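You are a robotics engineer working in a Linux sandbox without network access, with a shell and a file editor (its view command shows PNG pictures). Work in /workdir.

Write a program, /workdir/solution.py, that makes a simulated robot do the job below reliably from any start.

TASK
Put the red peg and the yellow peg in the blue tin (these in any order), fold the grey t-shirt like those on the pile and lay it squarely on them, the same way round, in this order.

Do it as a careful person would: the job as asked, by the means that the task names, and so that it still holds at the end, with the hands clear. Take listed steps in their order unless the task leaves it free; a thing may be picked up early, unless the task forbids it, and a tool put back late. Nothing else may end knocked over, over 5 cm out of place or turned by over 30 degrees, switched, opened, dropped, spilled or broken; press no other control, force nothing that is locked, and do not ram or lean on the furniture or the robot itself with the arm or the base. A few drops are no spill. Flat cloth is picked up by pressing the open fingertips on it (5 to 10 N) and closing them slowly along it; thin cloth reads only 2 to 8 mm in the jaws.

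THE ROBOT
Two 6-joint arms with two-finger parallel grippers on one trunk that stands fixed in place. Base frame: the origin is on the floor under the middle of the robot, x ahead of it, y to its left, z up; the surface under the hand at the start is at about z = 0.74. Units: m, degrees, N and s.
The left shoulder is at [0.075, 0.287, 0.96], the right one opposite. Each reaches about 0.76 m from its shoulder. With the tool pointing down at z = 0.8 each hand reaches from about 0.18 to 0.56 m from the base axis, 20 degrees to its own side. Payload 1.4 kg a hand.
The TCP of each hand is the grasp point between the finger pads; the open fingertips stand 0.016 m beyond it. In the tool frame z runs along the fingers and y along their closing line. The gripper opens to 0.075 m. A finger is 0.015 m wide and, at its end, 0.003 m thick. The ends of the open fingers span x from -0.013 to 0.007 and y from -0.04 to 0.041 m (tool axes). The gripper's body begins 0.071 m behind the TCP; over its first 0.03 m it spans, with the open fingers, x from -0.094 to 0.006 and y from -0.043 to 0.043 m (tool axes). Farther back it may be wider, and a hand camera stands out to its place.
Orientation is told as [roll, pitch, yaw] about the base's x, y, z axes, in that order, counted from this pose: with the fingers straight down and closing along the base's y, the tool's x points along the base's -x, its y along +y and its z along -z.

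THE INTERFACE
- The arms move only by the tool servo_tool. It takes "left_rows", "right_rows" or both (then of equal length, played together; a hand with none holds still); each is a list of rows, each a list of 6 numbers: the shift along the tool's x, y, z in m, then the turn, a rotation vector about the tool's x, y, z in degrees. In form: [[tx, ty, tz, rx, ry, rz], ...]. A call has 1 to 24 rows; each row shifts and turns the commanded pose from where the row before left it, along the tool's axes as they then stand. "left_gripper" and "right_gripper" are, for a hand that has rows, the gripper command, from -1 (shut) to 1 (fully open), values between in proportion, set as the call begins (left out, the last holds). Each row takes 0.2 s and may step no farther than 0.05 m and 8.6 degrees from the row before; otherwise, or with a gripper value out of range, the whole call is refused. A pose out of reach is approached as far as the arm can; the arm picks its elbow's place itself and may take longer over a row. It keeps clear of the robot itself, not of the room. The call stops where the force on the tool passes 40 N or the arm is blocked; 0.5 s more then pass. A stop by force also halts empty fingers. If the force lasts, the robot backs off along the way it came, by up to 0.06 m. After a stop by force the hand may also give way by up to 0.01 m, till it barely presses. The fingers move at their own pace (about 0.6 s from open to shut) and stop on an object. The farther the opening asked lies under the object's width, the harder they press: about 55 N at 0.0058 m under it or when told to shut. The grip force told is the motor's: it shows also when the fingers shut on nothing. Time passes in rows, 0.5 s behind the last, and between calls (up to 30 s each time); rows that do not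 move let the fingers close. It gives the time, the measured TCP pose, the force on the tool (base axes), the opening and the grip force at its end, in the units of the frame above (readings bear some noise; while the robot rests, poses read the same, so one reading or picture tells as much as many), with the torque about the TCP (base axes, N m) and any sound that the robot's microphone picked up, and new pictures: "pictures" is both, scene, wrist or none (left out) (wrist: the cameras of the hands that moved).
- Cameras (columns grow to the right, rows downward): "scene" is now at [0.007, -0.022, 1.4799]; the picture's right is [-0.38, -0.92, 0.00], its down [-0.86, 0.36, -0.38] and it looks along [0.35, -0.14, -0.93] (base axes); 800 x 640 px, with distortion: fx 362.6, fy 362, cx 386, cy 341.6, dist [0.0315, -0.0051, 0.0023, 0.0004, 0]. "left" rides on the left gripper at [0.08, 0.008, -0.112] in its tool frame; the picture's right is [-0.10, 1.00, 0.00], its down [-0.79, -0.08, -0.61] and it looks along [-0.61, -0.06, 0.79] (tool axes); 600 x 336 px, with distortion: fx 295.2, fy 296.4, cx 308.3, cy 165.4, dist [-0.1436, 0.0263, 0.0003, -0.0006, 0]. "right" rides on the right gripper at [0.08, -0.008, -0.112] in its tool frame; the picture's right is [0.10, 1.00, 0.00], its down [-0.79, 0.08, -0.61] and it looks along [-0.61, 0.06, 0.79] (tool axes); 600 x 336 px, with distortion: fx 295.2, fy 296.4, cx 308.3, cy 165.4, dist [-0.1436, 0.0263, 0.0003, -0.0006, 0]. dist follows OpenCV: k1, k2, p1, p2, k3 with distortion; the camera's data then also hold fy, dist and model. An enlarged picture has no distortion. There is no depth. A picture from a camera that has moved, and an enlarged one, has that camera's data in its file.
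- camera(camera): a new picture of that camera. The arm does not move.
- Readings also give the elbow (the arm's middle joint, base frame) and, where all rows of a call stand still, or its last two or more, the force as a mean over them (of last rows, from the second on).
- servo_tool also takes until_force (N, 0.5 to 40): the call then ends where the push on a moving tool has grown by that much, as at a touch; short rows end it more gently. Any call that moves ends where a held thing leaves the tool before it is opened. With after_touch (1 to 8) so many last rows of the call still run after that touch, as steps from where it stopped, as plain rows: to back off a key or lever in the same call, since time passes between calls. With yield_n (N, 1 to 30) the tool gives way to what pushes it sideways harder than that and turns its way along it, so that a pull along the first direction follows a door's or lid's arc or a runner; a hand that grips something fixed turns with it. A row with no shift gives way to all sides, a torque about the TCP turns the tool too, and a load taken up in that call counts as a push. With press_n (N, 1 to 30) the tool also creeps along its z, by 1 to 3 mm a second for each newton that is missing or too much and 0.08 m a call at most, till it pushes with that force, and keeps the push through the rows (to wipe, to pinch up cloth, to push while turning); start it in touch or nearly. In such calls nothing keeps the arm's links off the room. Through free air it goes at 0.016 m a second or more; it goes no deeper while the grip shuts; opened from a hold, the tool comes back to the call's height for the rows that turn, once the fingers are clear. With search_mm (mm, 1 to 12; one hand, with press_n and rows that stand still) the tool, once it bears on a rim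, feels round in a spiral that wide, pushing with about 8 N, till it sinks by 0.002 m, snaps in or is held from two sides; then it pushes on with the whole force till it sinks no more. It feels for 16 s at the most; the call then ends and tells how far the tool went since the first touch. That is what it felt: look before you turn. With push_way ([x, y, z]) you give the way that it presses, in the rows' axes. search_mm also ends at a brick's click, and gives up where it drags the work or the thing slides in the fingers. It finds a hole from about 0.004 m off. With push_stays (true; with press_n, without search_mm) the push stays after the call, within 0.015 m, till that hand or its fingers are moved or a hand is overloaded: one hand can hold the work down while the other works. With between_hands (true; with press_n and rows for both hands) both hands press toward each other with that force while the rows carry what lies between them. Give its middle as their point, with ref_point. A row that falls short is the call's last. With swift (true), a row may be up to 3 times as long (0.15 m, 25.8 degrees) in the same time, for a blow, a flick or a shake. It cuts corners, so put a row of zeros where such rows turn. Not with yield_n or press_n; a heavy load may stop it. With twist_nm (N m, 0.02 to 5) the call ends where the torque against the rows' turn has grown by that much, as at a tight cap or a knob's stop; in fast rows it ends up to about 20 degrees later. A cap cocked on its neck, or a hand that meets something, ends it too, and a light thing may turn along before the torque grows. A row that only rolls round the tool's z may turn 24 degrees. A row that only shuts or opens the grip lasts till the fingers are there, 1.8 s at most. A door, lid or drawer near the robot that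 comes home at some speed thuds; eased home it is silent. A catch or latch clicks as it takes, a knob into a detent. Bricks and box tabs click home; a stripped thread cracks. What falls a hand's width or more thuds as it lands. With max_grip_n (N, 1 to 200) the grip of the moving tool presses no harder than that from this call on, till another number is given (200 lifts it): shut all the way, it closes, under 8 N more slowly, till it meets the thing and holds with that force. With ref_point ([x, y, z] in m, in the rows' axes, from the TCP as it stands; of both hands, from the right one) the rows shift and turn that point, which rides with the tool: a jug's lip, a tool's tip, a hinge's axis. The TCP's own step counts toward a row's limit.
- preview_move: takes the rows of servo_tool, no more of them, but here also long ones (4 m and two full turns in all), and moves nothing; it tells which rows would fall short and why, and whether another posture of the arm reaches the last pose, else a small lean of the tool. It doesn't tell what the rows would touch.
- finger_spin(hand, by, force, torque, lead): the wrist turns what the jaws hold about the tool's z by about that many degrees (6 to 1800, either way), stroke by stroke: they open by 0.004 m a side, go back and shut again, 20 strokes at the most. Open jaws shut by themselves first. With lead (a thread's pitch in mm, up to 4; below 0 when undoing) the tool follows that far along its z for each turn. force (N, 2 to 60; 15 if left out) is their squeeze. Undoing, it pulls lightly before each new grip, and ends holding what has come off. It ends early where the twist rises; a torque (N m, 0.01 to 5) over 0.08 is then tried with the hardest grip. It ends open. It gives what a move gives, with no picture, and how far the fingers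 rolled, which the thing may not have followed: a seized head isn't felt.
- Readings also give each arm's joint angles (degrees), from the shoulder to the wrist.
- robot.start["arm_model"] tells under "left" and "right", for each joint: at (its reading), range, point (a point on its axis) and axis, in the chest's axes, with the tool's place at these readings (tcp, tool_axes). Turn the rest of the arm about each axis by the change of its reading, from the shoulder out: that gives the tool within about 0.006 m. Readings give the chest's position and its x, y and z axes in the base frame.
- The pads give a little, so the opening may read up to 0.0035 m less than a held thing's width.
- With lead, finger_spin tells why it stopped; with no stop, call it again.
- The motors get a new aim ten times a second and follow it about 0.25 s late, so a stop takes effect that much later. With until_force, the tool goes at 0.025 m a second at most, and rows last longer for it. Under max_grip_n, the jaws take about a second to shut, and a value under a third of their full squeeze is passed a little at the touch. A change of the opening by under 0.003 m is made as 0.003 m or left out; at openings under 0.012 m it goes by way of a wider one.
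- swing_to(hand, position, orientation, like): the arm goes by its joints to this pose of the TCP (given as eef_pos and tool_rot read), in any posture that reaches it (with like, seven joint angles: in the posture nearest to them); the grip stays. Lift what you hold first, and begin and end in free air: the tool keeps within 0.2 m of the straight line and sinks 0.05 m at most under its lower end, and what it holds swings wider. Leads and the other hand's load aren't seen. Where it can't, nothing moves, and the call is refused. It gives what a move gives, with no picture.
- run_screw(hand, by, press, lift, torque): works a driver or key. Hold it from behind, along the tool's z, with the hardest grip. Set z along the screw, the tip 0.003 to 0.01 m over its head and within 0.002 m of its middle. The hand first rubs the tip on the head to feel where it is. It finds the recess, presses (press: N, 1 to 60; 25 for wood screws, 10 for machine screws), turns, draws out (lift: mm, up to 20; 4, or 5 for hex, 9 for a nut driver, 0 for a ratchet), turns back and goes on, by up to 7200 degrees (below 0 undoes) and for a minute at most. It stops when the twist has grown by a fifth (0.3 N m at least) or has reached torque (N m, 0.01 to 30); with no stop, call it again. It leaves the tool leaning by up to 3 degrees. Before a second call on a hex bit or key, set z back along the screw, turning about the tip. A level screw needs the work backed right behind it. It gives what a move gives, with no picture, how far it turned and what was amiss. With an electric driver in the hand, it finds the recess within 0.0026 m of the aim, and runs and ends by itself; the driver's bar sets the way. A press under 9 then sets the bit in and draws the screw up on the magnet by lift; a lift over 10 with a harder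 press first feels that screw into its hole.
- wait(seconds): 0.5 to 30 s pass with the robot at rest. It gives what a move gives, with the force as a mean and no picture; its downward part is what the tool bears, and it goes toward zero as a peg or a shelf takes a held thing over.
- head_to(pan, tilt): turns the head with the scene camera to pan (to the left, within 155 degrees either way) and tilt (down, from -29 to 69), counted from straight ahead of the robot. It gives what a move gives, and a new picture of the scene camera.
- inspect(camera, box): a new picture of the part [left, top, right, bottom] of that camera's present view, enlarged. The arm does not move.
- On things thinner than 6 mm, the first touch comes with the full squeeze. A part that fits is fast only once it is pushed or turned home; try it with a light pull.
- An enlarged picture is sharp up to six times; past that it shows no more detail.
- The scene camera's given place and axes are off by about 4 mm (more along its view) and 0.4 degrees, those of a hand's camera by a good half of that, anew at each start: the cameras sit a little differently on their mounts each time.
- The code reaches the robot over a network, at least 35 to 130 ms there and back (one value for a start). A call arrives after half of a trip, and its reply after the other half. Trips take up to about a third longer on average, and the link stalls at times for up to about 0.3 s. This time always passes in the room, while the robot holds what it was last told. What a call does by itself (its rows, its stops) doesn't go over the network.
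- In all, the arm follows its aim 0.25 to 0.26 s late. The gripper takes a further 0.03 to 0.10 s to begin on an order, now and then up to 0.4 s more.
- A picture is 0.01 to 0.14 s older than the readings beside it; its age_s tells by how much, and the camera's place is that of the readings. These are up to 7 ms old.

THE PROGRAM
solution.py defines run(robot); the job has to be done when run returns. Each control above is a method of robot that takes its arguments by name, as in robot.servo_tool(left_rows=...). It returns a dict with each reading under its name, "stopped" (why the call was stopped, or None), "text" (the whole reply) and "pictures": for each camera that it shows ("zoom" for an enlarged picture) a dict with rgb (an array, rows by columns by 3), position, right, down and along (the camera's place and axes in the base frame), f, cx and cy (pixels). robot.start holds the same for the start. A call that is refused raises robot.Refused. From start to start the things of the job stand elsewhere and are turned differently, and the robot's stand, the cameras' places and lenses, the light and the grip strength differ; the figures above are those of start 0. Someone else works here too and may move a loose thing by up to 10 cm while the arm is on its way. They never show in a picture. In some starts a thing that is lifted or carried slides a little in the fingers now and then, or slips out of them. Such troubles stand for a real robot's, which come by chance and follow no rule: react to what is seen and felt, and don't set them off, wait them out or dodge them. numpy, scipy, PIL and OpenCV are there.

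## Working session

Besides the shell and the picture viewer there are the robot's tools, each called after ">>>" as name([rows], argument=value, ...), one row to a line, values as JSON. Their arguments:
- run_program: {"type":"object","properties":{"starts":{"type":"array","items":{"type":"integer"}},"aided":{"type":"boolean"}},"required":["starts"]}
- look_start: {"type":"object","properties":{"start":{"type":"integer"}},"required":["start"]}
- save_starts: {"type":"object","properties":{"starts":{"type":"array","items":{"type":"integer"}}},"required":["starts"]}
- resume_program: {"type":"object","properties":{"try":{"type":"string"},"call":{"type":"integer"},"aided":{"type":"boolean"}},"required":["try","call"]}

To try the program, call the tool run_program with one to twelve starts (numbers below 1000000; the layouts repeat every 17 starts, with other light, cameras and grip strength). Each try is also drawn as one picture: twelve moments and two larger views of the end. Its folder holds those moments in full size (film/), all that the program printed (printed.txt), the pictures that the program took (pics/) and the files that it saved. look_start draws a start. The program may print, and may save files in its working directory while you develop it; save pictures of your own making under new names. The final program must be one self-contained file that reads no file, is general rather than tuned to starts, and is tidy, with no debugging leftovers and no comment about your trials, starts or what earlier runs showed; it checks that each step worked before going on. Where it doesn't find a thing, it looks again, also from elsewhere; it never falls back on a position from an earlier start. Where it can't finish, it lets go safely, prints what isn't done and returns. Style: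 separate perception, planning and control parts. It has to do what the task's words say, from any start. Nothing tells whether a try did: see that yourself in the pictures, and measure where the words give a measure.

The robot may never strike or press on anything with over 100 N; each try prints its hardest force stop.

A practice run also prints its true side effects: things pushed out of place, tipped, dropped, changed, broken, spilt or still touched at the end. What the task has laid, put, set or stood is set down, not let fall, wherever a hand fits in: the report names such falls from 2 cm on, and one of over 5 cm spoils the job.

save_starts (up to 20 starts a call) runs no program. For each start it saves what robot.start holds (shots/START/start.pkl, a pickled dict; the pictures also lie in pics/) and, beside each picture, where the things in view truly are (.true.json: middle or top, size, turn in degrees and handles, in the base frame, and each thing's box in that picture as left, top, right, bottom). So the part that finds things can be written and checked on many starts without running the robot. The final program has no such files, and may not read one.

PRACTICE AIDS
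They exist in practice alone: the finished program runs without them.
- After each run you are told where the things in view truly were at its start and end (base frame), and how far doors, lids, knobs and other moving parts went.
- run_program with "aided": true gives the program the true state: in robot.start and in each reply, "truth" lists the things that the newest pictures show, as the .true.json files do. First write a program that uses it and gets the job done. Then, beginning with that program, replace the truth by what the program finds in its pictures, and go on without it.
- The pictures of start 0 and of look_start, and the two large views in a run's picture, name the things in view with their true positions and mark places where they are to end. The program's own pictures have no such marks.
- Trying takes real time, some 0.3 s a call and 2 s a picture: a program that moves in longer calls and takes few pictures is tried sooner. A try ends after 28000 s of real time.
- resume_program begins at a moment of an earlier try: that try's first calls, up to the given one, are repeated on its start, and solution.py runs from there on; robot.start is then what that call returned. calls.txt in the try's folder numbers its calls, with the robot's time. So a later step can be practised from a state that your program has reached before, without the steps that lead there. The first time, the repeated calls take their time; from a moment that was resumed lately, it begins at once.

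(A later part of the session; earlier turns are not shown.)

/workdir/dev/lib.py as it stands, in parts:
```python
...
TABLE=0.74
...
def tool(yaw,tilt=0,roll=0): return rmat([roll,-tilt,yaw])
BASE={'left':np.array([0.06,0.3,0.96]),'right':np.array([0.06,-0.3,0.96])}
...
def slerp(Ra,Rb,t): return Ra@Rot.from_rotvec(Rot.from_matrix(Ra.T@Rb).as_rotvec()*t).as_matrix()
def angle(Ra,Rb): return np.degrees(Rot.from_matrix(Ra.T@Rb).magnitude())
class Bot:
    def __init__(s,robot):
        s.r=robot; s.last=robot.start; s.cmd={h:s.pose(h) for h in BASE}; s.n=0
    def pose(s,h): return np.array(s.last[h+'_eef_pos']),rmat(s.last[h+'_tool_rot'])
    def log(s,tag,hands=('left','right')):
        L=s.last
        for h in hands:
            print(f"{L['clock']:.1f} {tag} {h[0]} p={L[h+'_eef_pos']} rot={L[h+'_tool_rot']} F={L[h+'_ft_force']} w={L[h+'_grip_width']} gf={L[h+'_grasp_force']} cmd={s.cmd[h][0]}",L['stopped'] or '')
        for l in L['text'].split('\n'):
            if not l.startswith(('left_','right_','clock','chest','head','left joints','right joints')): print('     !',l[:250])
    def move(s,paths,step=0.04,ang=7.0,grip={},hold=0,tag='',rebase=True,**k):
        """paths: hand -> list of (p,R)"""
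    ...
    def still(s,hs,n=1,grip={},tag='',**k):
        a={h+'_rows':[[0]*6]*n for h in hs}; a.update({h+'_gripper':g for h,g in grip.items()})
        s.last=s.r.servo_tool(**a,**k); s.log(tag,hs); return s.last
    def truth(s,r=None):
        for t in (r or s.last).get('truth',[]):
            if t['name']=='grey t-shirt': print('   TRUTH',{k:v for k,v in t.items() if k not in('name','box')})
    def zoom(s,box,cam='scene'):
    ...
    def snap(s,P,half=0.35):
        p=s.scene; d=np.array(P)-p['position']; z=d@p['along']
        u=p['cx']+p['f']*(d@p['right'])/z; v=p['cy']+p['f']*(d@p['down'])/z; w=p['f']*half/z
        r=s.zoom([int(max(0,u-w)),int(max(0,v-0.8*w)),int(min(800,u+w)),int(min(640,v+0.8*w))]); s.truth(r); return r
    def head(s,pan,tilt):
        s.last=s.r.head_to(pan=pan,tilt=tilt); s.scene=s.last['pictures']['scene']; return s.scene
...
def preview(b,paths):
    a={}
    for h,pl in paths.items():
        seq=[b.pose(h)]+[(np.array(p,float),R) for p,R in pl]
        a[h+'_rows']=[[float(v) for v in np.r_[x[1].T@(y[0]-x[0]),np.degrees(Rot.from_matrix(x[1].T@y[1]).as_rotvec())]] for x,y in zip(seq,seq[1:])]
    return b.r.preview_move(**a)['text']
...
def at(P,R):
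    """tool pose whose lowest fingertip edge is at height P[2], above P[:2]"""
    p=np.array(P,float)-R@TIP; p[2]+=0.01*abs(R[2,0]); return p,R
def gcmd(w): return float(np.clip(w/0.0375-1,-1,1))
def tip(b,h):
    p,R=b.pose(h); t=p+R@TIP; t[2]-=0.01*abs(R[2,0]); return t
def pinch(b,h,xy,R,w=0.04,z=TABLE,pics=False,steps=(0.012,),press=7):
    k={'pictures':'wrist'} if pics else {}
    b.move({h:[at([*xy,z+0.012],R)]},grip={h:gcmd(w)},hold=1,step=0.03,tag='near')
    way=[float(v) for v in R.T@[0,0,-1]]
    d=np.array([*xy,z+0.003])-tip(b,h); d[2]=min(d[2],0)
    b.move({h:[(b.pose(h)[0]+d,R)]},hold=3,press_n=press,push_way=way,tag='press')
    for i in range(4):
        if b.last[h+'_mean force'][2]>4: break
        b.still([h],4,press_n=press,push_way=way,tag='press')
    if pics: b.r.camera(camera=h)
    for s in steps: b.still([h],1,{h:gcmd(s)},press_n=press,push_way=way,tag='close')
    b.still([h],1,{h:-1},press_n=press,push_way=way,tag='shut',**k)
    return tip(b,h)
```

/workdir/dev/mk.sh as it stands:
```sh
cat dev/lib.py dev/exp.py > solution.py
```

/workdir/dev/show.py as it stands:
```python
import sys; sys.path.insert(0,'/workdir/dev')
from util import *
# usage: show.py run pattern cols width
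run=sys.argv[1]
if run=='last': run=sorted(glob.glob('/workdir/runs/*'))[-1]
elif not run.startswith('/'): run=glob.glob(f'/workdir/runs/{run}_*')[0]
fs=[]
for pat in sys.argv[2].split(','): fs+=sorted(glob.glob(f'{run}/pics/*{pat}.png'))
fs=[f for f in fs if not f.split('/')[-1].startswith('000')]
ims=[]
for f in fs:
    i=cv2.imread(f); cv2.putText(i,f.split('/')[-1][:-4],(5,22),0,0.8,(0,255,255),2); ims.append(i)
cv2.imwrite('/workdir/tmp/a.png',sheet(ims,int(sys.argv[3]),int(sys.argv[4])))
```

View /workdir/tmp/a.png

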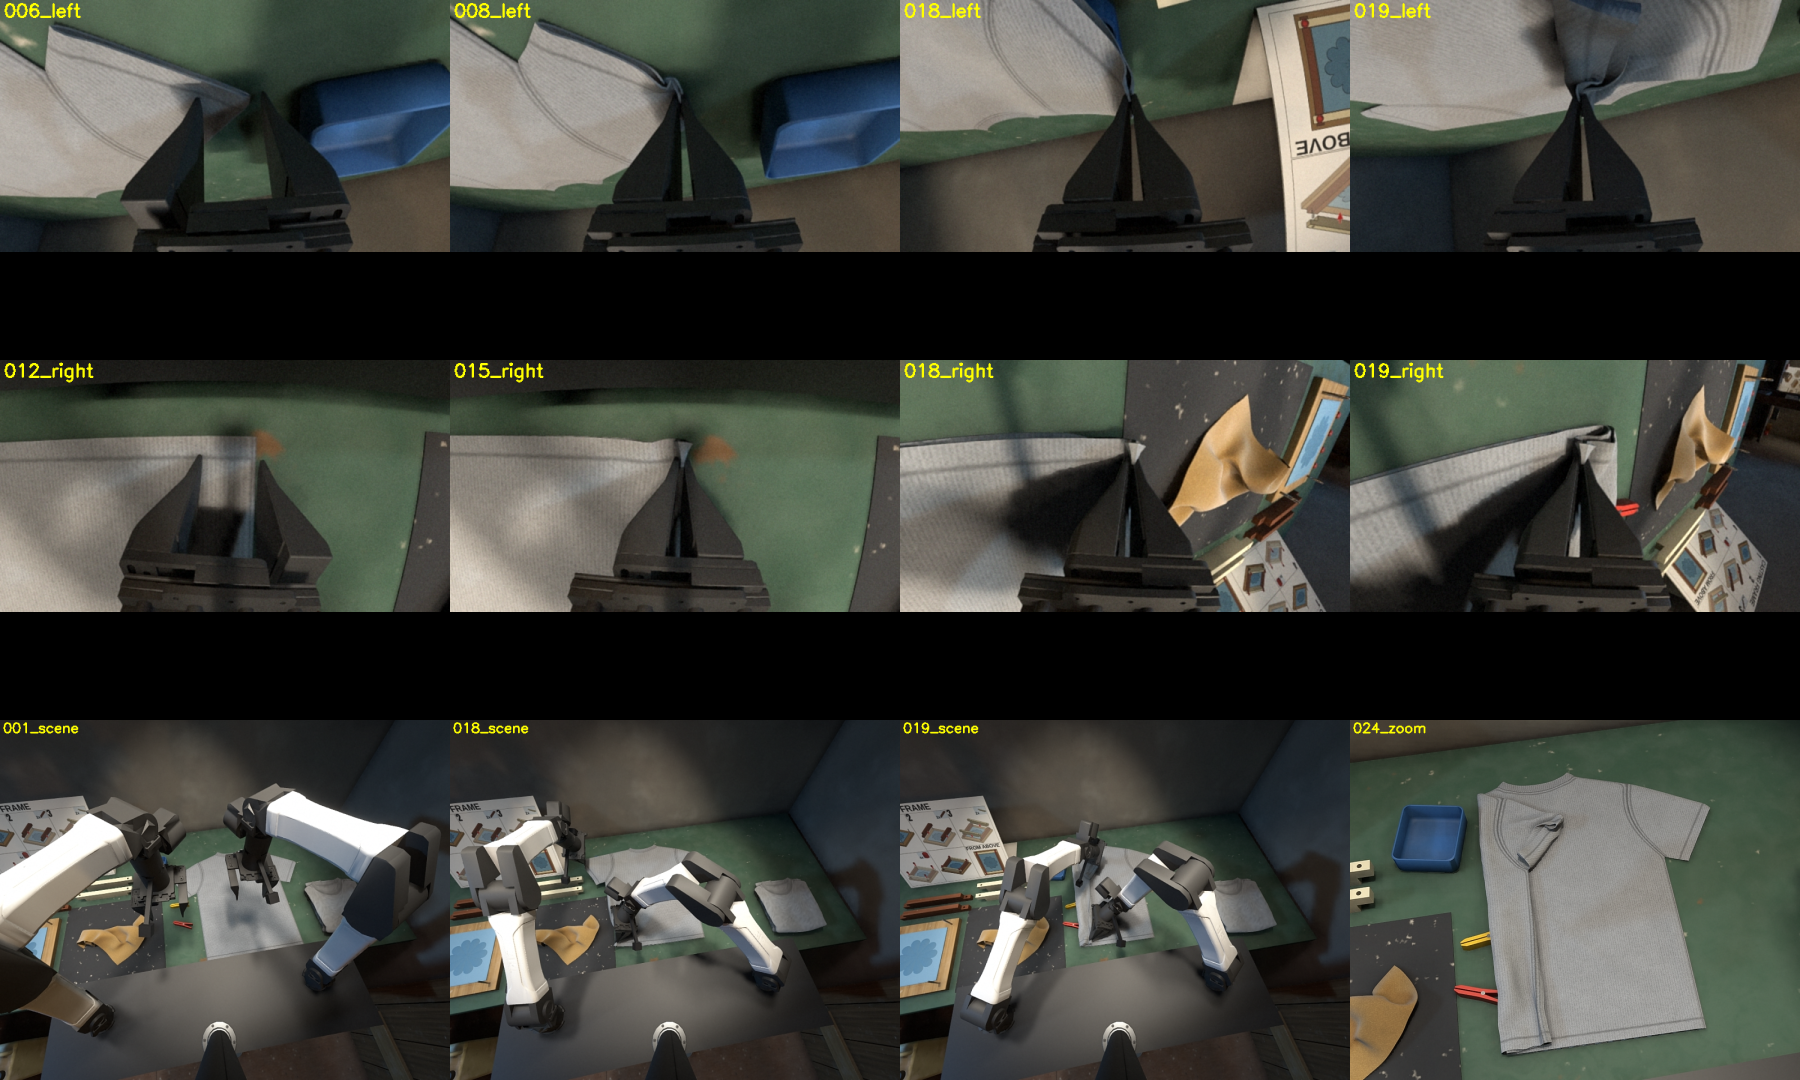

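```bash
cd /workdir; python3 - <<'EOF'
import re
s=open('dev/lib.py').read()
s=s.replace("""    b.still([h],1,{h:-1},press_n=press,push_way=way,tag='shut',**k)""","""    b.still([h],1,{h:-1},tag='shut',**k)""")
s=s.replace("""        for h in hands:
            print(""","""        for h in hands:
            if tag in QUIET: continue
            print(""").replace("class Bot:","QUIET=('near','above','aside','park','up','open')\nclass Bot:")
s=s.replace("print('   TRUTH',{k:v for k,v in t.items() if k not in('name','box')})","print('   TRUTH',{k:v for k,v in t.items() if k in('own_corners','neck','top_z','lies_open')})")
open('dev/lib.py','w').write(s)
EOF
cat > dev/exp.py <<'EOF'
def run(robot):
    b=Bot(robot)
    b.head(-10,64)
    X,Y=0.25,-0.008
    Rl,Rr=tool(-30,15),tool(15,28)
    sl=np.array([X+0.378,Y-0.268]); hm=np.array([X+0.02,Y-0.175])
    b.move({'right':[at([*sl,0.83],Rr)],'left':[at([*hm,0.83],Rl)]},tag='above')
    a=pinch(b,'right',sl,Rr)
    c=pinch(b,'left',hm,Rl)
    F=0.1075
    rs,rh=0.255-F,0.163-F
    def P(h,ang,k=1.0):
        ang=np.radians(ang)
        if h=='right': return [X+0.376,Y-F-rs*np.cos(ang),TABLE+0.005+k*rs*np.sin(ang)]
        return [X+0.025,Y-F-rh*np.cos(ang),TABLE+0.005+k*rh*np.sin(ang)]
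    A=(30,60,90,120,150,170)
    b.move({'right':[at(P('right',t,0.9),tool(15+15*t/170,28+15*t/170)) for t in A],
            'left':[at(P('left',t,0.9),tool(-30+15*t/170,15-10*t/170,-45*min(1,t/120))) for t in A]},step=0.02,tag='fold',pictures='scene')
    b.still(['left','right'],1,{'left':gcmd(0.02),'right':gcmd(0.025)},tag='open')
    b.move({h:[(b.pose(h)[0]+[0,0.02,0.01],b.pose(h)[1]),(b.pose(h)[0]+[0,0.02,0.08],b.pose(h)[1])] for h in BASE},step=0.03,tag='up')
    b.move({'left':[([0.33,0.27,0.92],tool(-40,15))],'right':[([0.33,-0.3,0.92],tool(40,15))]},tag='aside')
    b.snap([0.48,-0.0,0.74],0.3)
    S={'left':1,'right':-1}
    Rh={h:tool(-90*S[h],25) for h in S}
    b.move({h:[at([X+0.008,Y+0.075*S[h],0.8],Rh[h])] for h in S},tag='above')
    g={h:pinch(b,h,[X+0.008,Y+0.075*S[h]],Rh[h],w=0.045,z=TABLE+0.004,pics=True) for h in S}
    path=[(0.26,0.80),(0.27,0.88),(0.29,0.95),(0.38,0.93),(0.46,0.86),(0.50,0.79),(0.515,0.765)]
    b.move({h:[at([x,g[h][1],z],Rh[h]) for x,z in path[:3]] for h in S},step=0.025,tag='half',pictures='scene')
    b.move({h:[at([x,g[h][1],z],Rh[h]) for x,z in path[3:]] for h in S},step=0.025,tag='half',pictures='both')
    b.still(['left','right'],1,{'left':gcmd(0.03),'right':gcmd(0.03)},tag='open')
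    b.move({h:[(b.pose(h)[0]+[0.02,0,0.01],b.pose(h)[1]),(b.pose(h)[0]+[0.02,0,0.08],b.pose(h)[1])] for h in BASE},step=0.03,tag='up')
    b.move({'left':[([0.33,0.33,0.92],tool(-40,15))],'right':[([0.33,-0.3,0.92],tool(40,15))]},tag='aside')
    b.snap([0.42,-0.0,0.74],0.25)
EOF
sh dev/mk.sh
```

```text
(no output)
```

>>> resume_program(try="runs/006_start0", call=18, aided=true)

```text
start 0: the program crashed; ended at 45 s after 4 calls; force stops 0; side effects: none; picture: runs/007_start0/film.png
truly, at the start (base frame, m): red peg middle [0.343, 0.074, 0.748], turned -112.0 degrees; peg tin top [0.628, 0.171, 0.744], turned -102.0 degrees; yellow peg middle [0.43, 0.079, 0.748], turned -90.0 degrees; grey t-shirt middle [0.444, -0.18, 0.742], its own corners (two of the hem, then the upper outer ends) [[0.184, -0.362, 0.742], [0.184, 0.002, 0.743], [0.571, 0.095, 0.743], [0.571, -0.455, 0.743]], the middle of its top edge [0.668, -0.18, 0.742], 100% lying open; hessian middle [0.332, 0.334, 0.759], its own corners [[0.314, 0.443, 0.743], [0.346, 0.346, 0.743], [0.417, 0.236, 0.743], [0.229, 0.319, 0.743]], 35% lying open; folded grey t-shirt middle [0.317, -0.538, 0.771], turned -91.0 degrees
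truly, at the end (base frame, m): red peg middle [0.347, 0.113, 0.748], turned -111.0 degrees; peg tin top [0.628, 0.171, 0.744], turned -102.0 degrees; yellow peg middle [0.435, 0.098, 0.748], turned -82.0 degrees; grey t-shirt middle [0.507, -0.041, 0.745], its own corners (two of the hem, then the upper outer ends) [[0.245, -0.189, 0.742], [0.257, 0.034, 0.76], [0.622, -0.037, 0.764], [0.633, -0.286, 0.742]], the middle of its top edge [0.727, -0.01, 0.742], 79% lying open; folded grey t-shirt middle [0.317, -0.538, 0.771], turned -91.0 degrees; folded grey t-shirt middle [0.326, -0.547, 0.75], turned -93.0 degrees
     ! left hand out of reach, approached as far as the arm can: row 13 (row 13: the arm would meet the other arm; short by 0.014 m and 1.0 degrees)
     ! right hand out of reach, approached as far as the arm can: row 1 (row 1: the arm would meet the other arm; short by 0.025 m and 0.0 degrees)
45.1 press r p=[0.6151, -0.2795, 0.8454] rot=[-0.9, -28.1, 15.2] F=[-4.2, -0.5, 0.0] w=0.0395 gf=0.1 cmd=[ 0.6181 -0.2784  0.7604] 
     ! right hand out of reach, approached as far as the arm can: row 1 (row 1: the arm would meet the robot's body; short by 0.028 m and 0.0 degrees)
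Traceback (most recent call last):
  File "solution.py", line 116, in run
    a=pinch(b,'right',sl,Rr)
  File "solution.py", line 103, in pinch
    if b.last[h+'_mean force'][2]>4: break
       ~~~~~~^^^^^^^^^^^^^^^^^
KeyError: 'right_mean force'
```

```bash
cd /workdir; cat $(ls -d runs/* | tail -1)/printed.txt | head -14 | cut -c1-200; python3 dev/show.py last left,right,scene,zoom 4 400
```

```text
     ! left hand out of reach, approached as far as the arm can: row 13 (row 13: the arm would meet the other arm; short by 0.014 m and 1.0 degrees)
     ! right hand out of reach, approached as far as the arm can: row 1 (row 1: the arm would meet the other arm; short by 0.025 m and 0.0 degrees)
45.1 press r p=[0.6151, -0.2795, 0.8454] rot=[-0.9, -28.1, 15.2] F=[-4.2, -0.5, 0.0] w=0.0395 gf=0.1 cmd=[ 0.6181 -0.2784  0.7604] 
     ! right hand out of reach, approached as far as the arm can: row 1 (row 1: the arm would meet the robot's body; short by 0.028 m and 0.0 degrees)
Traceback (most recent call last):
  File "solution.py", line 116, in run
    a=pinch(b,'right',sl,Rr)
  File "solution.py", line 103, in pinch
    if b.last[h+'_mean force'][2]>4: break
       ~~~~~~^^^^^^^^^^^^^^^^^
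```

View /workdir/tmp/a.png

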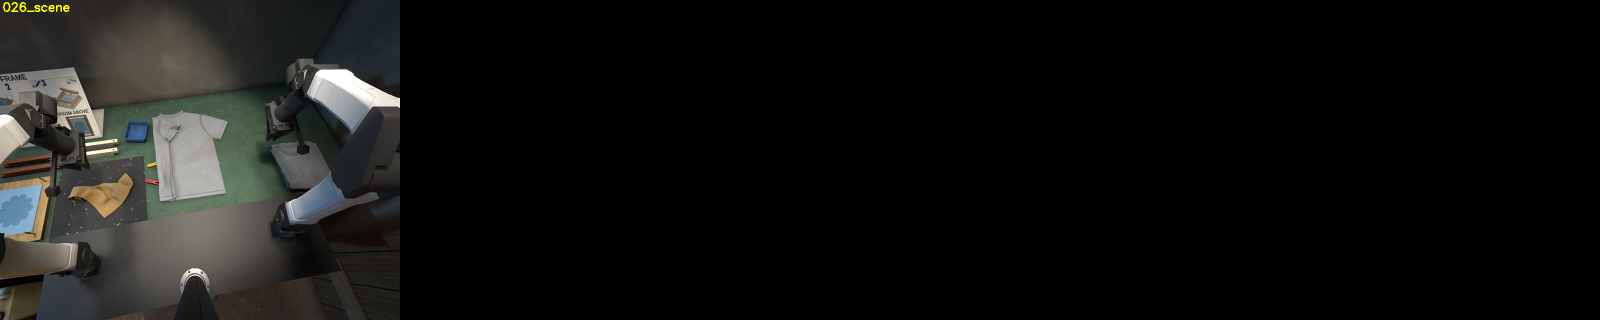

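```bash
cd /workdir; cp dev/exp.py dev/exp_b.py; cat > dev/exp.py <<'EOF'
import re
def run(robot):
    b=Bot(robot)
    X,Y=0.25,-0.008
    Rr=tool(15,28)
    sl=np.array([X+0.378,Y-0.268])
    b.move({'right':[at([*sl,0.75],Rr)],'left':[at([0.3,0.0,0.8],tool(-40,25))]},tag='above')
    for x in (0.27,0.31):
      for yaw,tilt,roll in ((-30,15,0),(-30,30,0),(-45,25,0),(-45,35,0),(-60,25,0),(-60,35,0),(-90,25,0),(-90,35,0),(-15,15,-15),(0,0,-30),(-20,20,-20)):
        R=tool(yaw,tilt,roll)
        ys=np.arange(-0.08,-0.27,-0.01)
        t=preview(b,{'left':[at([x,y,0.742],R) for y in ys]})
        m=re.search(r'\(row (\d+): ([^;]*)',t)
        print(x,yaw,tilt,roll,(round(ys[int(m[1])-1],2),m[2]) if m else t)
EOF
sh dev/mk.sh
```

```text
(no output)
```

>>> resume_program(try="runs/006_start0", call=18, aided=true)

```text
start 0: the program ran to its end; ended at 43 s after 23 calls; force stops 0; side effects: none; picture: runs/008_start0/film.png
truly, at the start (base frame, m): red peg middle [0.343, 0.074, 0.748], turned -112.0 degrees; peg tin top [0.628, 0.171, 0.744], turned -102.0 degrees; yellow peg middle [0.43, 0.079, 0.748], turned -90.0 degrees; grey t-shirt middle [0.444, -0.18, 0.742], its own corners (two of the hem, then the upper outer ends) [[0.184, -0.362, 0.742], [0.184, 0.002, 0.743], [0.571, 0.095, 0.743], [0.571, -0.455, 0.743]], the middle of its top edge [0.668, -0.18, 0.742], 100% lying open; hessian middle [0.332, 0.334, 0.759], its own corners [[0.314, 0.443, 0.743], [0.346, 0.346, 0.743], [0.417, 0.236, 0.743], [0.229, 0.319, 0.743]], 35% lying open; folded grey t-shirt middle [0.317, -0.538, 0.771], turned -91.0 degrees
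truly, at the end (base frame, m): peg tin top [0.628, 0.171, 0.744], turned -102.0 degrees; grey t-shirt middle [0.507, -0.041, 0.745], its own corners (two of the hem, then the upper outer ends) [[0.245, -0.189, 0.742], [0.257, 0.034, 0.76], [0.622, -0.037, 0.764], [0.633, -0.286, 0.742]], the middle of its top edge [0.727, -0.01, 0.742], 79% lying open; hessian middle [0.332, 0.334, 0.759], its own corners [[0.314, 0.443, 0.743], [0.346, 0.346, 0.743], [0.417, 0.236, 0.743], [0.229, 0.319, 0.743]], 35% lying open; folded grey t-shirt middle [0.317, -0.538, 0.771], turned -91.0 degrees; blue tin middle [0.628, 0.171, 0.757], turned -102.0 degrees; short fence middle [0.53, 0.37, 0.758], turned -90.0 degrees
0.27 -30 15 0 (np.float64(-0.08), "the arm would meet the robot's body")
0.27 -30 30 0 (np.float64(-0.08), "the arm would meet the robot's body")
0.27 -45 25 0 every row is in reach
0.27 -45 35 0 (np.float64(-0.08), "the arm would meet the robot's body")
0.27 -60 25 0 every row is in reach
0.27 -60 35 0 every row is in reach
0.27 -90 25 0 every row is in reach
0.27 -90 35 0 every row is in reach
0.27 -15 15 -15 (np.float64(-0.08), "the arm would meet the robot's body")
0.27 0 0 -30 every row is in reach
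0.27 -20 20 -20 (np.float64(-0.08), "the arm would meet the robot's body")
0.31 -30 15 0 (np.float64(-0.2), "the arm can't take that pose from this posture")
0.31 -30 30 0 (np.float64(-0.26), 'the arm is stretched')
0.31 -45 25 0 (np.float64(-0.25), 'the arm is stretched')
0.31 -45 35 0 every row is in reach
0.31 -60 25 0 (np.float64(-0.26), 'the arm is stretched')
0.31 -60 35 0 every row is in reach
0.31 -90 25 0 (np.float64(-0.25), 'the arm is stretched')
0.31 -90 35 0 every row is in reach
0.31 -15 15 -15 (np.float64(-0.25), 'the arm is stretched')
0.31 0 0 -30 every row is in reach
0.31 -20 20 -20 every row is in reach
```

```bash
cd /workdir; cp dev/exp_b.py dev/exp.py; python3 - <<'EOF'
s=open('dev/exp.py').read()
s=s.replace("Rl,Rr=tool(-30,15),tool(15,28)","Rl,Rr=tool(-50,27),tool(15,28)")
s=s.replace("'left':[at([*hm,0.83],Rl)]},tag='above')","'left':[at([0.29,-0.1,0.79],Rl)]},tag='above')")
s=s.replace("tool(-30+15*t/170,15-10*t/170,-45*min(1,t/120))","slerp(Rl,tool(-25,15,-35),min(1,t/120))")
open('dev/exp.py','w').write(s)
EOF
sh dev/mk.sh
```

```text
(no output)
```

>>> resume_program(try="runs/006_start0", call=18, aided=true)

```text
start 0: the program ran to its end; ended at 107 s after 32 calls; force stops 0; side effects: none; picture: runs/009_start0/film.png
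truly, at the start (base frame, m): red peg middle [0.343, 0.074, 0.748], turned -112.0 degrees; peg tin top [0.628, 0.171, 0.744], turned -102.0 degrees; yellow peg middle [0.43, 0.079, 0.748], turned -90.0 degrees; grey t-shirt middle [0.444, -0.18, 0.742], its own corners (two of the hem, then the upper outer ends) [[0.184, -0.362, 0.742], [0.184, 0.002, 0.743], [0.571, 0.095, 0.743], [0.571, -0.455, 0.743]], the middle of its top edge [0.668, -0.18, 0.742], 100% lying open; hessian middle [0.332, 0.334, 0.759], its own corners [[0.314, 0.443, 0.743], [0.346, 0.346, 0.743], [0.417, 0.236, 0.743], [0.229, 0.319, 0.743]], 35% lying open; folded grey t-shirt middle [0.317, -0.538, 0.771], turned -91.0 degrees
truly, at the end (base frame, m): red peg middle [0.347, 0.113, 0.748], turned -111.0 degrees; peg tin top [0.628, 0.171, 0.744], turned -102.0 degrees; yellow peg middle [0.434, 0.098, 0.748], turned -82.0 degrees; grey t-shirt middle [0.484, -0.027, 0.751], its own corners (two of the hem, then the upper outer ends) [[0.434, -0.125, 0.79], [0.537, 0.015, 0.76], [0.547, -0.047, 0.753], [0.545, 0.021, 0.76]], the middle of its top edge [0.65, -0.029, 0.742], 36% lying open; hessian middle [0.332, 0.334, 0.759], its own corners [[0.314, 0.443, 0.743], [0.346, 0.346, 0.743], [0.417, 0.236, 0.743], [0.229, 0.319, 0.743]], 35% lying open; short fence middle [0.53, 0.37, 0.758], turned -90.0 degrees; folded grey t-shirt middle [0.317, -0.538, 0.771], turned -91.0 degrees; folded grey t-shirt middle [0.326, -0.547, 0.75], turned -93.0 degrees; short fence middle [0.58, 0.37, 0.758], turned -90.0 degrees; blue tin middle [0.628, 0.171, 0.757], turned -102.0 degrees; long fence middle [0.495, 0.635, 0.759], turned -90.0 degrees; long fence middle [0.545, 0.635, 0.758], turned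 -90.0 degrees
 -0.9, 9.3] w=0.0125 gf=0.7 cmd=[ 0.6184 -0.2787  0.7604] 
52.2 shut r p=[0.6233, -0.2741, 0.7588] rot=[1.1, -29.4, 15.4] F=[-2.3, 1.8, 8.4] w=0.0024 gf=55.0 cmd=[ 0.6184 -0.2787  0.7604] 
55.2 press l p=[0.2657, -0.1794, 0.7649] rot=[-0.2, -28.2, -49.9] F=[-1.2, 3.5, 12.6] w=0.0395 gf=0.1 cmd=[ 0.2636 -0.1751  0.7604] 
57.1 close l p=[0.2676, -0.1822, 0.7652] rot=[-0.6, -28.8, -49.4] F=[-1.8, 3.0, 7.7] w=0.0123 gf=0.0 cmd=[ 0.2636 -0.1751  0.7604] 
58.4 shut l p=[0.2663, -0.1835, 0.7654] rot=[-0.5, -28.8, -49.5] F=[-1.3, 1.6, 7.7] w=0.0 gf=42.3 cmd=[ 0.2636 -0.1751  0.7604] 
63.6 fold r p=[0.6081, 0.0194, 0.7729] rot=[-0.8, -40.6, 30.4] F=[-1.2, -1.0, 1.8] w=0.0024 gf=54.7 cmd=[0.6146 0.0232 0.7845] 
63.6 fold l p=[0.2694, -0.0378, 0.7652] rot=[-32.7, -12.9, -24.5] F=[0.0, 0.5, 0.8] w=0.0 gf=42.4 cmd=[ 0.2732 -0.0499  0.7681] 
   TRUTH {'top_z': 0.773, 'own_corners': [[0.293, -0.183, 0.742], [0.261, 0.012, 0.758], [0.63, -0.041, 0.754], [0.626, 0.024, 0.762]], 'lies_open': 0.56, 'neck': [0.73, -0.018, 0.742]}
78.6 press l p=[0.2569, 0.0762, 0.7571] rot=[-0.3, -25.2, -90.3] F=[-3.3, 7.1, 26.7] w=0.0449 gf=0.1 cmd=[0.258  0.0765 0.7645] 
80.0 close l p=[0.2617, 0.0727, 0.7587] rot=[1.0, -25.9, -90.8] F=[-0.3, 0.1, 3.7] w=0.012 gf=0.0 cmd=[0.258  0.0765 0.7645] 
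85.6 shut l p=[0.2624, 0.0719, 0.7586] rot=[1.4, -26.2, -91.0] F=[0.4, 0.9, 5.7] w=0.0045 gf=13.9 cmd=[0.258  0.0765 0.7645] 
88.2 press r p=[0.2566, -0.0927, 0.7603] rot=[0.5, -25.1, 90.0] F=[-4.0, -4.4, 23.6] w=0.0449 gf=0.0 cmd=[ 0.2581 -0.0926  0.7645] 
89.5 close r p=[0.2617, -0.0901, 0.762] rot=[-0.8, -25.7, 90.7] F=[-0.7, -0.7, 1.6] w=0.012 gf=0.9 cmd=[ 0.2581 -0.0926  0.7645] 
95.1 shut r p=[0.2618, -0.09, 0.7616] rot=[-0.7, -25.6, 90.7] F=[-0.2, -0.6, 1.1] w=0.0025 gf=13.2 cmd=[ 0.2581 -0.0926  0.7645] 
97.8 half l p=[0.295, 0.069, 0.9673] rot=[0.4, -25.2, -89.7] F=[-1.9, 1.6, -1.2] w=0.0044 gf=14.1 cmd=[0.29   0.0716 0.9675] 
97.8 half r p=[0.2945, -0.0869, 0.9654] rot=[-1.1, -25.2, 89.8] F=[-2.2, -1.0, -0.7] w=0.0025 gf=13.3 cmd=[ 0.29   -0.0899  0.9675] 
101.4 half l p=[0.5023, 0.0749, 0.777] rot=[-1.9, -23.9, -89.2] F=[-3.9, 0.4, 0.5] w=0.0044 gf=13.8 cmd=[0.515  0.0716 0.7825] 
101.4 half r p=[0.504, -0.0919, 0.7793] rot=[2.0, -24.1, 89.2] F=[-3.5, -0.6, 1.5] w=0.0025 gf=12.8 cmd=[ 0.515  -0.0899  0.7825] 
   TRUTH {'top_z': 0.79, 'own_corners': [[0.434, -0.125, 0.79], [0.537, 0.015, 0.76], [0.547, -0.047, 0.753], [0.545, 0.021, 0.76]], 'lies_open': 0.36, 'neck': [0.65, -0.029, 0.742]}
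```

```bash
cd /workdir; cat $(ls -d runs/* | tail -1)/printed.txt | head -14 | cut -c1-200; python3 dev/show.py last left,right,scene,zoom 4 400
```

```text
45.4 press r p=[0.6152, -0.279, 0.7576] rot=[0.3, -27.0, 15.0] F=[-8.3, 1.1, 13.1] w=0.0394 gf=0.0 cmd=[ 0.6184 -0.2787  0.7604] 
51.0 close r p=[0.6219, -0.2755, 0.7585] rot=[0.8, -28.7, 15.3] F=[-1.8, -0.9, 9.3] w=0.0125 gf=0.7 cmd=[ 0.6184 -0.2787  0.7604] 
52.2 shut r p=[0.6233, -0.2741, 0.7588] rot=[1.1, -29.4, 15.4] F=[-2.3, 1.8, 8.4] w=0.0024 gf=55.0 cmd=[ 0.6184 -0.2787  0.7604] 
55.2 press l p=[0.2657, -0.1794, 0.7649] rot=[-0.2, -28.2, -49.9] F=[-1.2, 3.5, 12.6] w=0.0395 gf=0.1 cmd=[ 0.2636 -0.1751  0.7604] 
57.1 close l p=[0.2676, -0.1822, 0.7652] rot=[-0.6, -28.8, -49.4] F=[-1.8, 3.0, 7.7] w=0.0123 gf=0.0 cmd=[ 0.2636 -0.1751  0.7604] 
58.4 shut l p=[0.2663, -0.1835, 0.7654] rot=[-0.5, -28.8, -49.5] F=[-1.3, 1.6, 7.7] w=0.0 gf=42.3 cmd=[ 0.2636 -0.1751  0.7604] 
63.6 fold r p=[0.6081, 0.0194, 0.7729] rot=[-0.8, -40.6, 30.4] F=[-1.2, -1.0, 1.8] w=0.0024 gf=54.7 cmd=[0.6146 0.0232 0.7845] 
63.6 fold l p=[0.2694, -0.0378, 0.7652] rot=[-32.7, -12.9, -24.5] F=[0.0, 0.5, 0.8] w=0.0 gf=42.4 cmd=[ 0.2732 -0.0499  0.7681] 
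   TRUTH {'top_z': 0.773, 'own_corners': [[0.293, -0.183, 0.742], [0.261, 0.012, 0.758], [0.63, -0.041, 0.754], [0.626, 0.024, 0.762]], 'lies_open': 0.56, 'neck': [0.73, -0.018, 0.742]}
78.6 press l p=[0.2569, 0.0762, 0.7571] rot=[-0.3, -25.2, -90.3] F=[-3.3, 7.1, 26.7] w=0.0449 gf=0.1 cmd=[0.258  0.0765 0.7645] 
80.0 close l p=[0.2617, 0.0727, 0.7587] rot=[1.0, -25.9, -90.8] F=[-0.3, 0.1, 3.7] w=0.012 gf=0.0 cmd=[0.258  0.0765 0.7645] 
85.6 shut l p=[0.2624, 0.0719, 0.7586] rot=[1.4, -26.2, -91.0] F=[0.4, 0.9, 5.7] w=0.0045 gf=13.9 cmd=[0.258  0.0765 0.7645] 
88.2 press r p=[0.2566, -0.0927, 0.7603] rot=[0.5, -25.1, 90.0] F=[-4.0, -4.4, 23.6] w=0.0449 gf=0.0 cmd=[ 0.2581 -0.0926  0.7645] 
89.5 close r p=[0.2617, -0.0901, 0.762] rot=[-0.8, -25.7, 90.7] F=[-0.7, -0.7, 1.6] w=0.012 gf=0.9 cmd=[ 0.2581 -0.0926  0.7645] 
```

View /workdir/tmp/a.png

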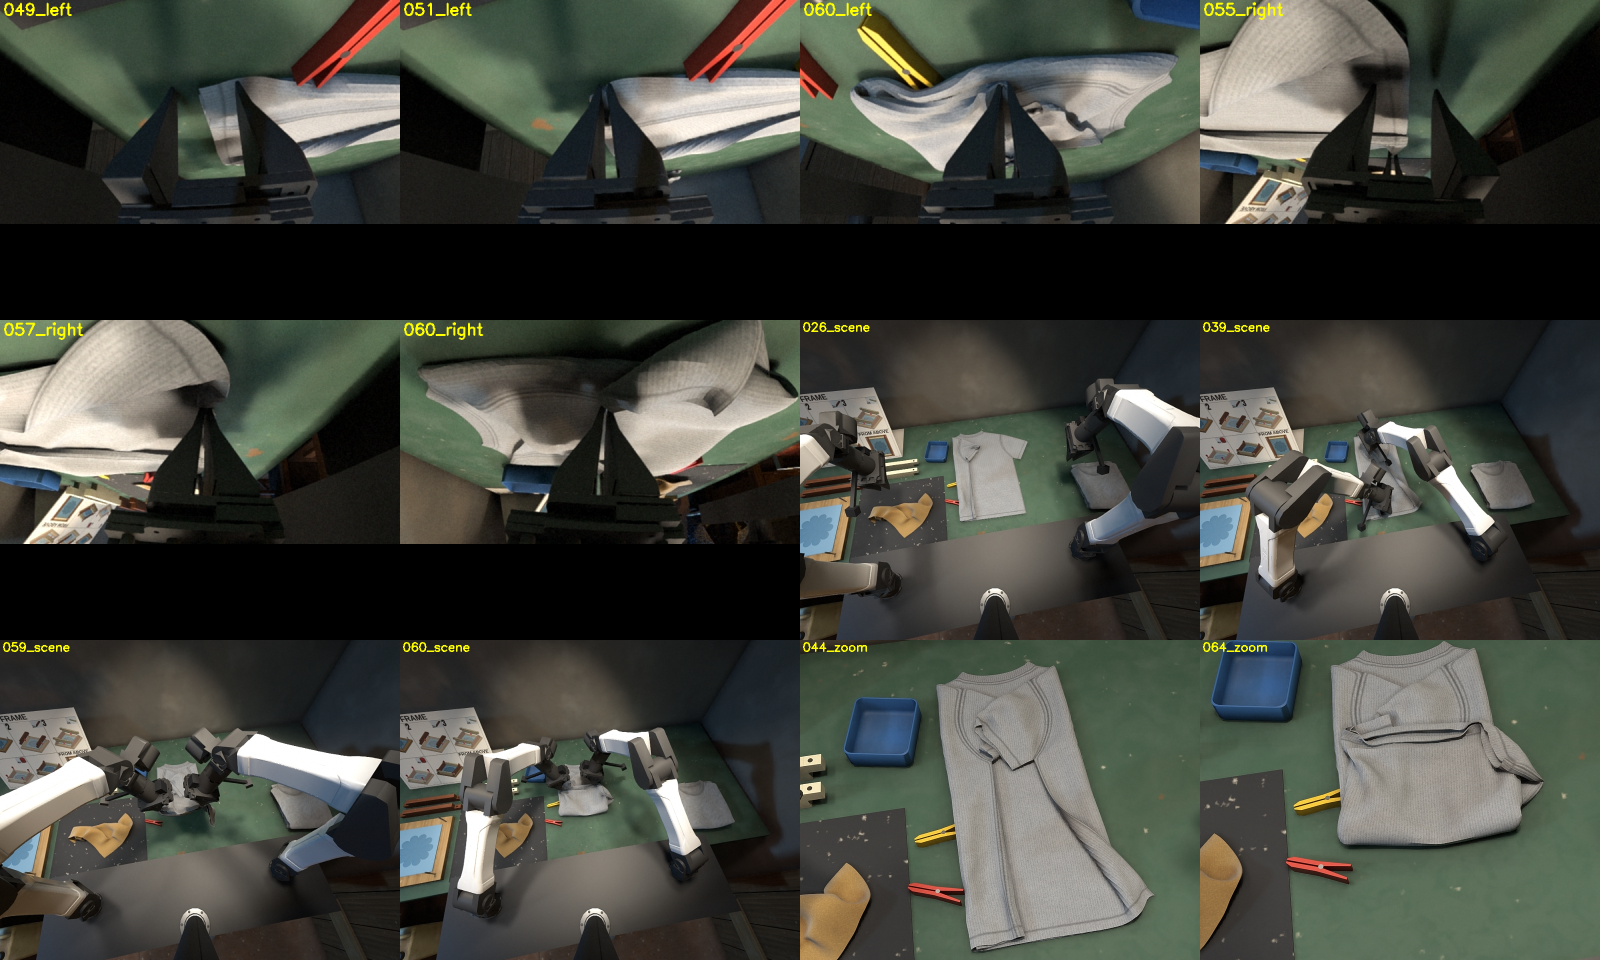

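```bash
cd /workdir; python3 - <<'EOF'
s=open('dev/lib.py').read()
s=s.replace("QUIET=('near',","QUIET=('close','near',")
s=s.replace("d=np.array([*xy,z+0.003])-tip(b,h)","d=np.array([*xy,z+0.005])-tip(b,h)")
s+='''
def shirt(r): return [t for t in r['truth'] if t['name']=='grey t-shirt'][0]
'''
open('dev/lib.py','w').write(s)
s=open('dev/exp.py').read()
s=s.replace("Rl,Rr=tool(-50,27)","Rl,Rr=tool(-45,22)")
s=s.replace("hm=np.array([X+0.02,Y-0.175])","hm=np.array([X+0.048,Y-0.176])")
s=s.replace("[X+0.025,Y-F-rh","[X+0.05,Y-F-rh")
s=s.replace("tool(-25,15,-35)","tool(-10,5,-35)")
s=s.replace("c=pinch(b,'left',hm,Rl)","c=pinch(b,'left',hm,Rl,pics=True)")
s=s.replace(",tag='fold',pictures='scene')",",tag='fold',pictures='wrist')")
s=s.replace("z=TABLE+0.004,pics=True)","z=TABLE+0.004)")
a=s.index("    path=[(0.26"); c=s.index("    b.still(['left','right'],1,{'left':gcmd(0.03)")
s=s[:a]+'''    b.move({h:[at([x,g[h][1],z],Rh[h]) for x,z in [(0.255,0.79),(0.25,0.9),(0.24,0.975)]] for h in S},grip={h:-1 for h in S},step=0.025,tag='half',pictures='scene')
    n=shirt(b.last)['neck']; print('neck',n)
    xe=n[0]-0.03; xf=n[0]-0.245
    b.move({h:[at([x,n[1]+0.075*S[h],z],Rh[h]) for x,z in [(xf,0.965),(xf+0.08,0.94),(xf+0.16,0.875),(xe,0.80),(xe,0.765)]] for h in S},step=0.025,tag='half',pictures='both')
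'''+s[c:]
open('dev/exp.py','w').write(s)
EOF
sh dev/mk.sh
```

```text
(no output)
```

>>> resume_program(try="runs/006_start0", call=18, aided=true)

```text
start 0: the program ran to its end; ended at 94 s after 31 calls; force stops 0; side effects: none; picture: runs/010_start0/film.png
truly, at the start (base frame, m): red peg middle [0.343, 0.074, 0.748], turned -112.0 degrees; peg tin top [0.628, 0.171, 0.744], turned -102.0 degrees; yellow peg middle [0.43, 0.079, 0.748], turned -90.0 degrees; grey t-shirt middle [0.444, -0.18, 0.742], its own corners (two of the hem, then the upper outer ends) [[0.184, -0.362, 0.742], [0.184, 0.002, 0.743], [0.571, 0.095, 0.743], [0.571, -0.455, 0.743]], the middle of its top edge [0.668, -0.18, 0.742], 100% lying open; hessian middle [0.332, 0.334, 0.759], its own corners [[0.314, 0.443, 0.743], [0.346, 0.346, 0.743], [0.417, 0.236, 0.743], [0.229, 0.319, 0.743]], 35% lying open; folded grey t-shirt middle [0.317, -0.538, 0.771], turned -91.0 degrees
truly, at the end (base frame, m): red peg middle [0.347, 0.113, 0.748], turned -111.0 degrees; peg tin top [0.628, 0.171, 0.744], turned -102.0 degrees; yellow peg middle [0.432, 0.102, 0.748], turned -84.0 degrees; grey t-shirt middle [0.462, -0.038, 0.755], its own corners (two of the hem, then the upper outer ends) [[0.581, -0.114, 0.744], [0.536, 0.032, 0.756], [0.486, -0.058, 0.753], [0.494, 0.025, 0.756]], the middle of its top edge [0.59, -0.044, 0.742], 28% lying open; hessian middle [0.332, 0.334, 0.759], its own corners [[0.314, 0.443, 0.743], [0.346, 0.346, 0.743], [0.417, 0.236, 0.743], [0.229, 0.319, 0.743]], 35% lying open; short fence middle [0.53, 0.37, 0.758], turned -90.0 degrees; folded grey t-shirt middle [0.317, -0.538, 0.771], turned -91.0 degrees; short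 fence middle [0.58, 0.37, 0.758], turned -90.0 degrees; folded grey t-shirt middle [0.326, -0.547, 0.75], turned -93.0 degrees; blue tin middle [0.628, 0.171, 0.757], turned -102.0 degrees; long fence middle [0.495, 0.635, 0.759], turned -90.0 degrees; long fence middle [0.545, 0.635, 0.758], turned -90.0 degrees
22.1, -45.4] F=[-1.9, 4.0, 12.8] w=0.0395 gf=0.0 cmd=[ 0.2918 -0.1776  0.7625] 
54.6 shut l p=[0.2946, -0.1824, 0.7652] rot=[-0.3, -23.2, -44.6] F=[-2.1, 4.2, 6.3] w=0.0018 gf=54.5 cmd=[ 0.2918 -0.1776  0.7625] 
59.8 fold r p=[0.6086, 0.0178, 0.7752] rot=[-0.5, -40.7, 30.1] F=[0.2, -0.3, 0.5] w=0.0025 gf=54.7 cmd=[0.6146 0.0232 0.7845] 
59.8 fold l p=[0.2948, -0.0433, 0.7646] rot=[-32.8, -4.2, -9.4] F=[0.0, -0.2, 1.7] w=0.0018 gf=55.0 cmd=[ 0.2975 -0.0511  0.7673] 
   TRUTH {'top_z': 0.772, 'own_corners': [[0.264, -0.055, 0.754], [0.252, 0.002, 0.753], [0.617, -0.048, 0.756], [0.621, 0.035, 0.756]], 'lies_open': 0.51, 'neck': [0.722, -0.026, 0.742]}
70.2 press l p=[0.2569, 0.0765, 0.7578] rot=[-0.4, -25.3, -90.2] F=[-1.2, 4.2, 17.7] w=0.0447 gf=0.0 cmd=[0.2579 0.0766 0.7665] 
     ! stopped in row 1 (left hand): the held thing left the tool; the commanded pose is now the measured one
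72.8 shut l p=[0.254, 0.0751, 0.7584] rot=[-1.6, -25.6, -89.5] F=[0.6, 0.2, 0.0] w=0.0015 gf=55.2 cmd=[0.2579 0.0766 0.7665] 
75.4 press r p=[0.2563, -0.0932, 0.7613] rot=[0.5, -25.0, 89.5] F=[-4.1, -4.1, 25.3] w=0.045 gf=0.0 cmd=[ 0.2582 -0.0925  0.7665] 
82.2 shut r p=[0.2628, -0.0903, 0.7619] rot=[-1.3, -25.7, 90.6] F=[-0.3, -1.0, 3.8] w=0.0034 gf=7.5 cmd=[ 0.2582 -0.0925  0.7665] 
85.1 half l p=[0.2426, 0.0714, 0.9932] rot=[0.7, -25.8, -91.1] F=[0.5, 0.9, -1.6] w=0.0015 gf=55.3 cmd=[0.24   0.075  0.9925] 
85.1 half r p=[0.2421, -0.0849, 0.9903] rot=[-0.3, -25.4, 90.8] F=[0.1, -0.3, -1.0] w=0.0033 gf=7.0 cmd=[ 0.24   -0.0901  0.9925] 
neck [0.591, -0.045, 0.742]
89.3 half l p=[0.5526, 0.0488, 0.8227] rot=[0.3, -24.0, -88.8] F=[-1.8, 0.1, 0.5] w=0.0015 gf=55.0 cmd=[0.561  0.0395 0.7825] 
89.3 half r p=[0.558, -0.1413, 0.8166] rot=[0.3, -23.6, 88.7] F=[-4.1, -0.5, 0.7] w=0.0034 gf=6.6 cmd=[ 0.561  -0.1295  0.7825] 
     ! left hand out of reach, approached as far as the arm can: row 18 (row 18: the arm can't take that pose from this posture; short by 0.011 m and 0.0 degrees)
     ! left hand out of reach, approached as far as the arm can: row 1 (row 1: the arm can't take that pose from this posture; short by 0.022 m and 0.0 degrees)
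     ! right hand out of reach, approached as far as the arm can: row 1 (row 1: the arm can't take that pose from this posture; short by 0.004 m and 0.0 degrees)
   TRUTH {'top_z': 0.793, 'own_corners': [[0.581, -0.114, 0.744], [0.536, 0.032, 0.756], [0.486, -0.058, 0.753], [0.494, 0.025, 0.756]], 'lies_open': 0.28, 'neck': [0.59, -0.044, 0.742]}
```

```bash
cd /workdir; cat $(ls -d runs/* | tail -1)/printed.txt | head -5 | cut -c1-200; tail -3 $(ls -d runs/* | tail -1)/calls.txt; python3 dev/show.py last left,right,scene,zoom 4 400
```

```text
45.4 press r p=[0.6158, -0.2779, 0.7579] rot=[0.2, -27.2, 15.1] F=[-6.3, 0.4, 10.5] w=0.0394 gf=0.0 cmd=[ 0.6184 -0.2786  0.7624] 
48.3 shut r p=[0.6237, -0.2729, 0.7592] rot=[1.0, -29.4, 15.5] F=[-5.2, 0.3, 5.8] w=0.0025 gf=55.2 cmd=[ 0.6184 -0.2786  0.7624] 
51.3 press l p=[0.2927, -0.1787, 0.7644] rot=[0.1, -22.1, -45.4] F=[-1.9, 4.0, 12.8] w=0.0395 gf=0.0 cmd=[ 0.2918 -0.1776  0.7625] 
54.6 shut l p=[0.2946, -0.1824, 0.7652] rot=[-0.3, -23.2, -44.6] F=[-2.1, 4.2, 6.3] w=0.0018 gf=54.5 cmd=[ 0.2918 -0.1776  0.7625] 
59.8 fold r p=[0.6086, 0.0178, 0.7752] rot=[-0.5, -40.7, 30.1] F=[0.2, -0.3, 0.5] w=0.0025 gf=54.7 cmd=[0.6146 0.0232 0.7845] 
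47 91.1 s servo_tool
48 94.0 s servo_tool
49 94.0 s inspect
```

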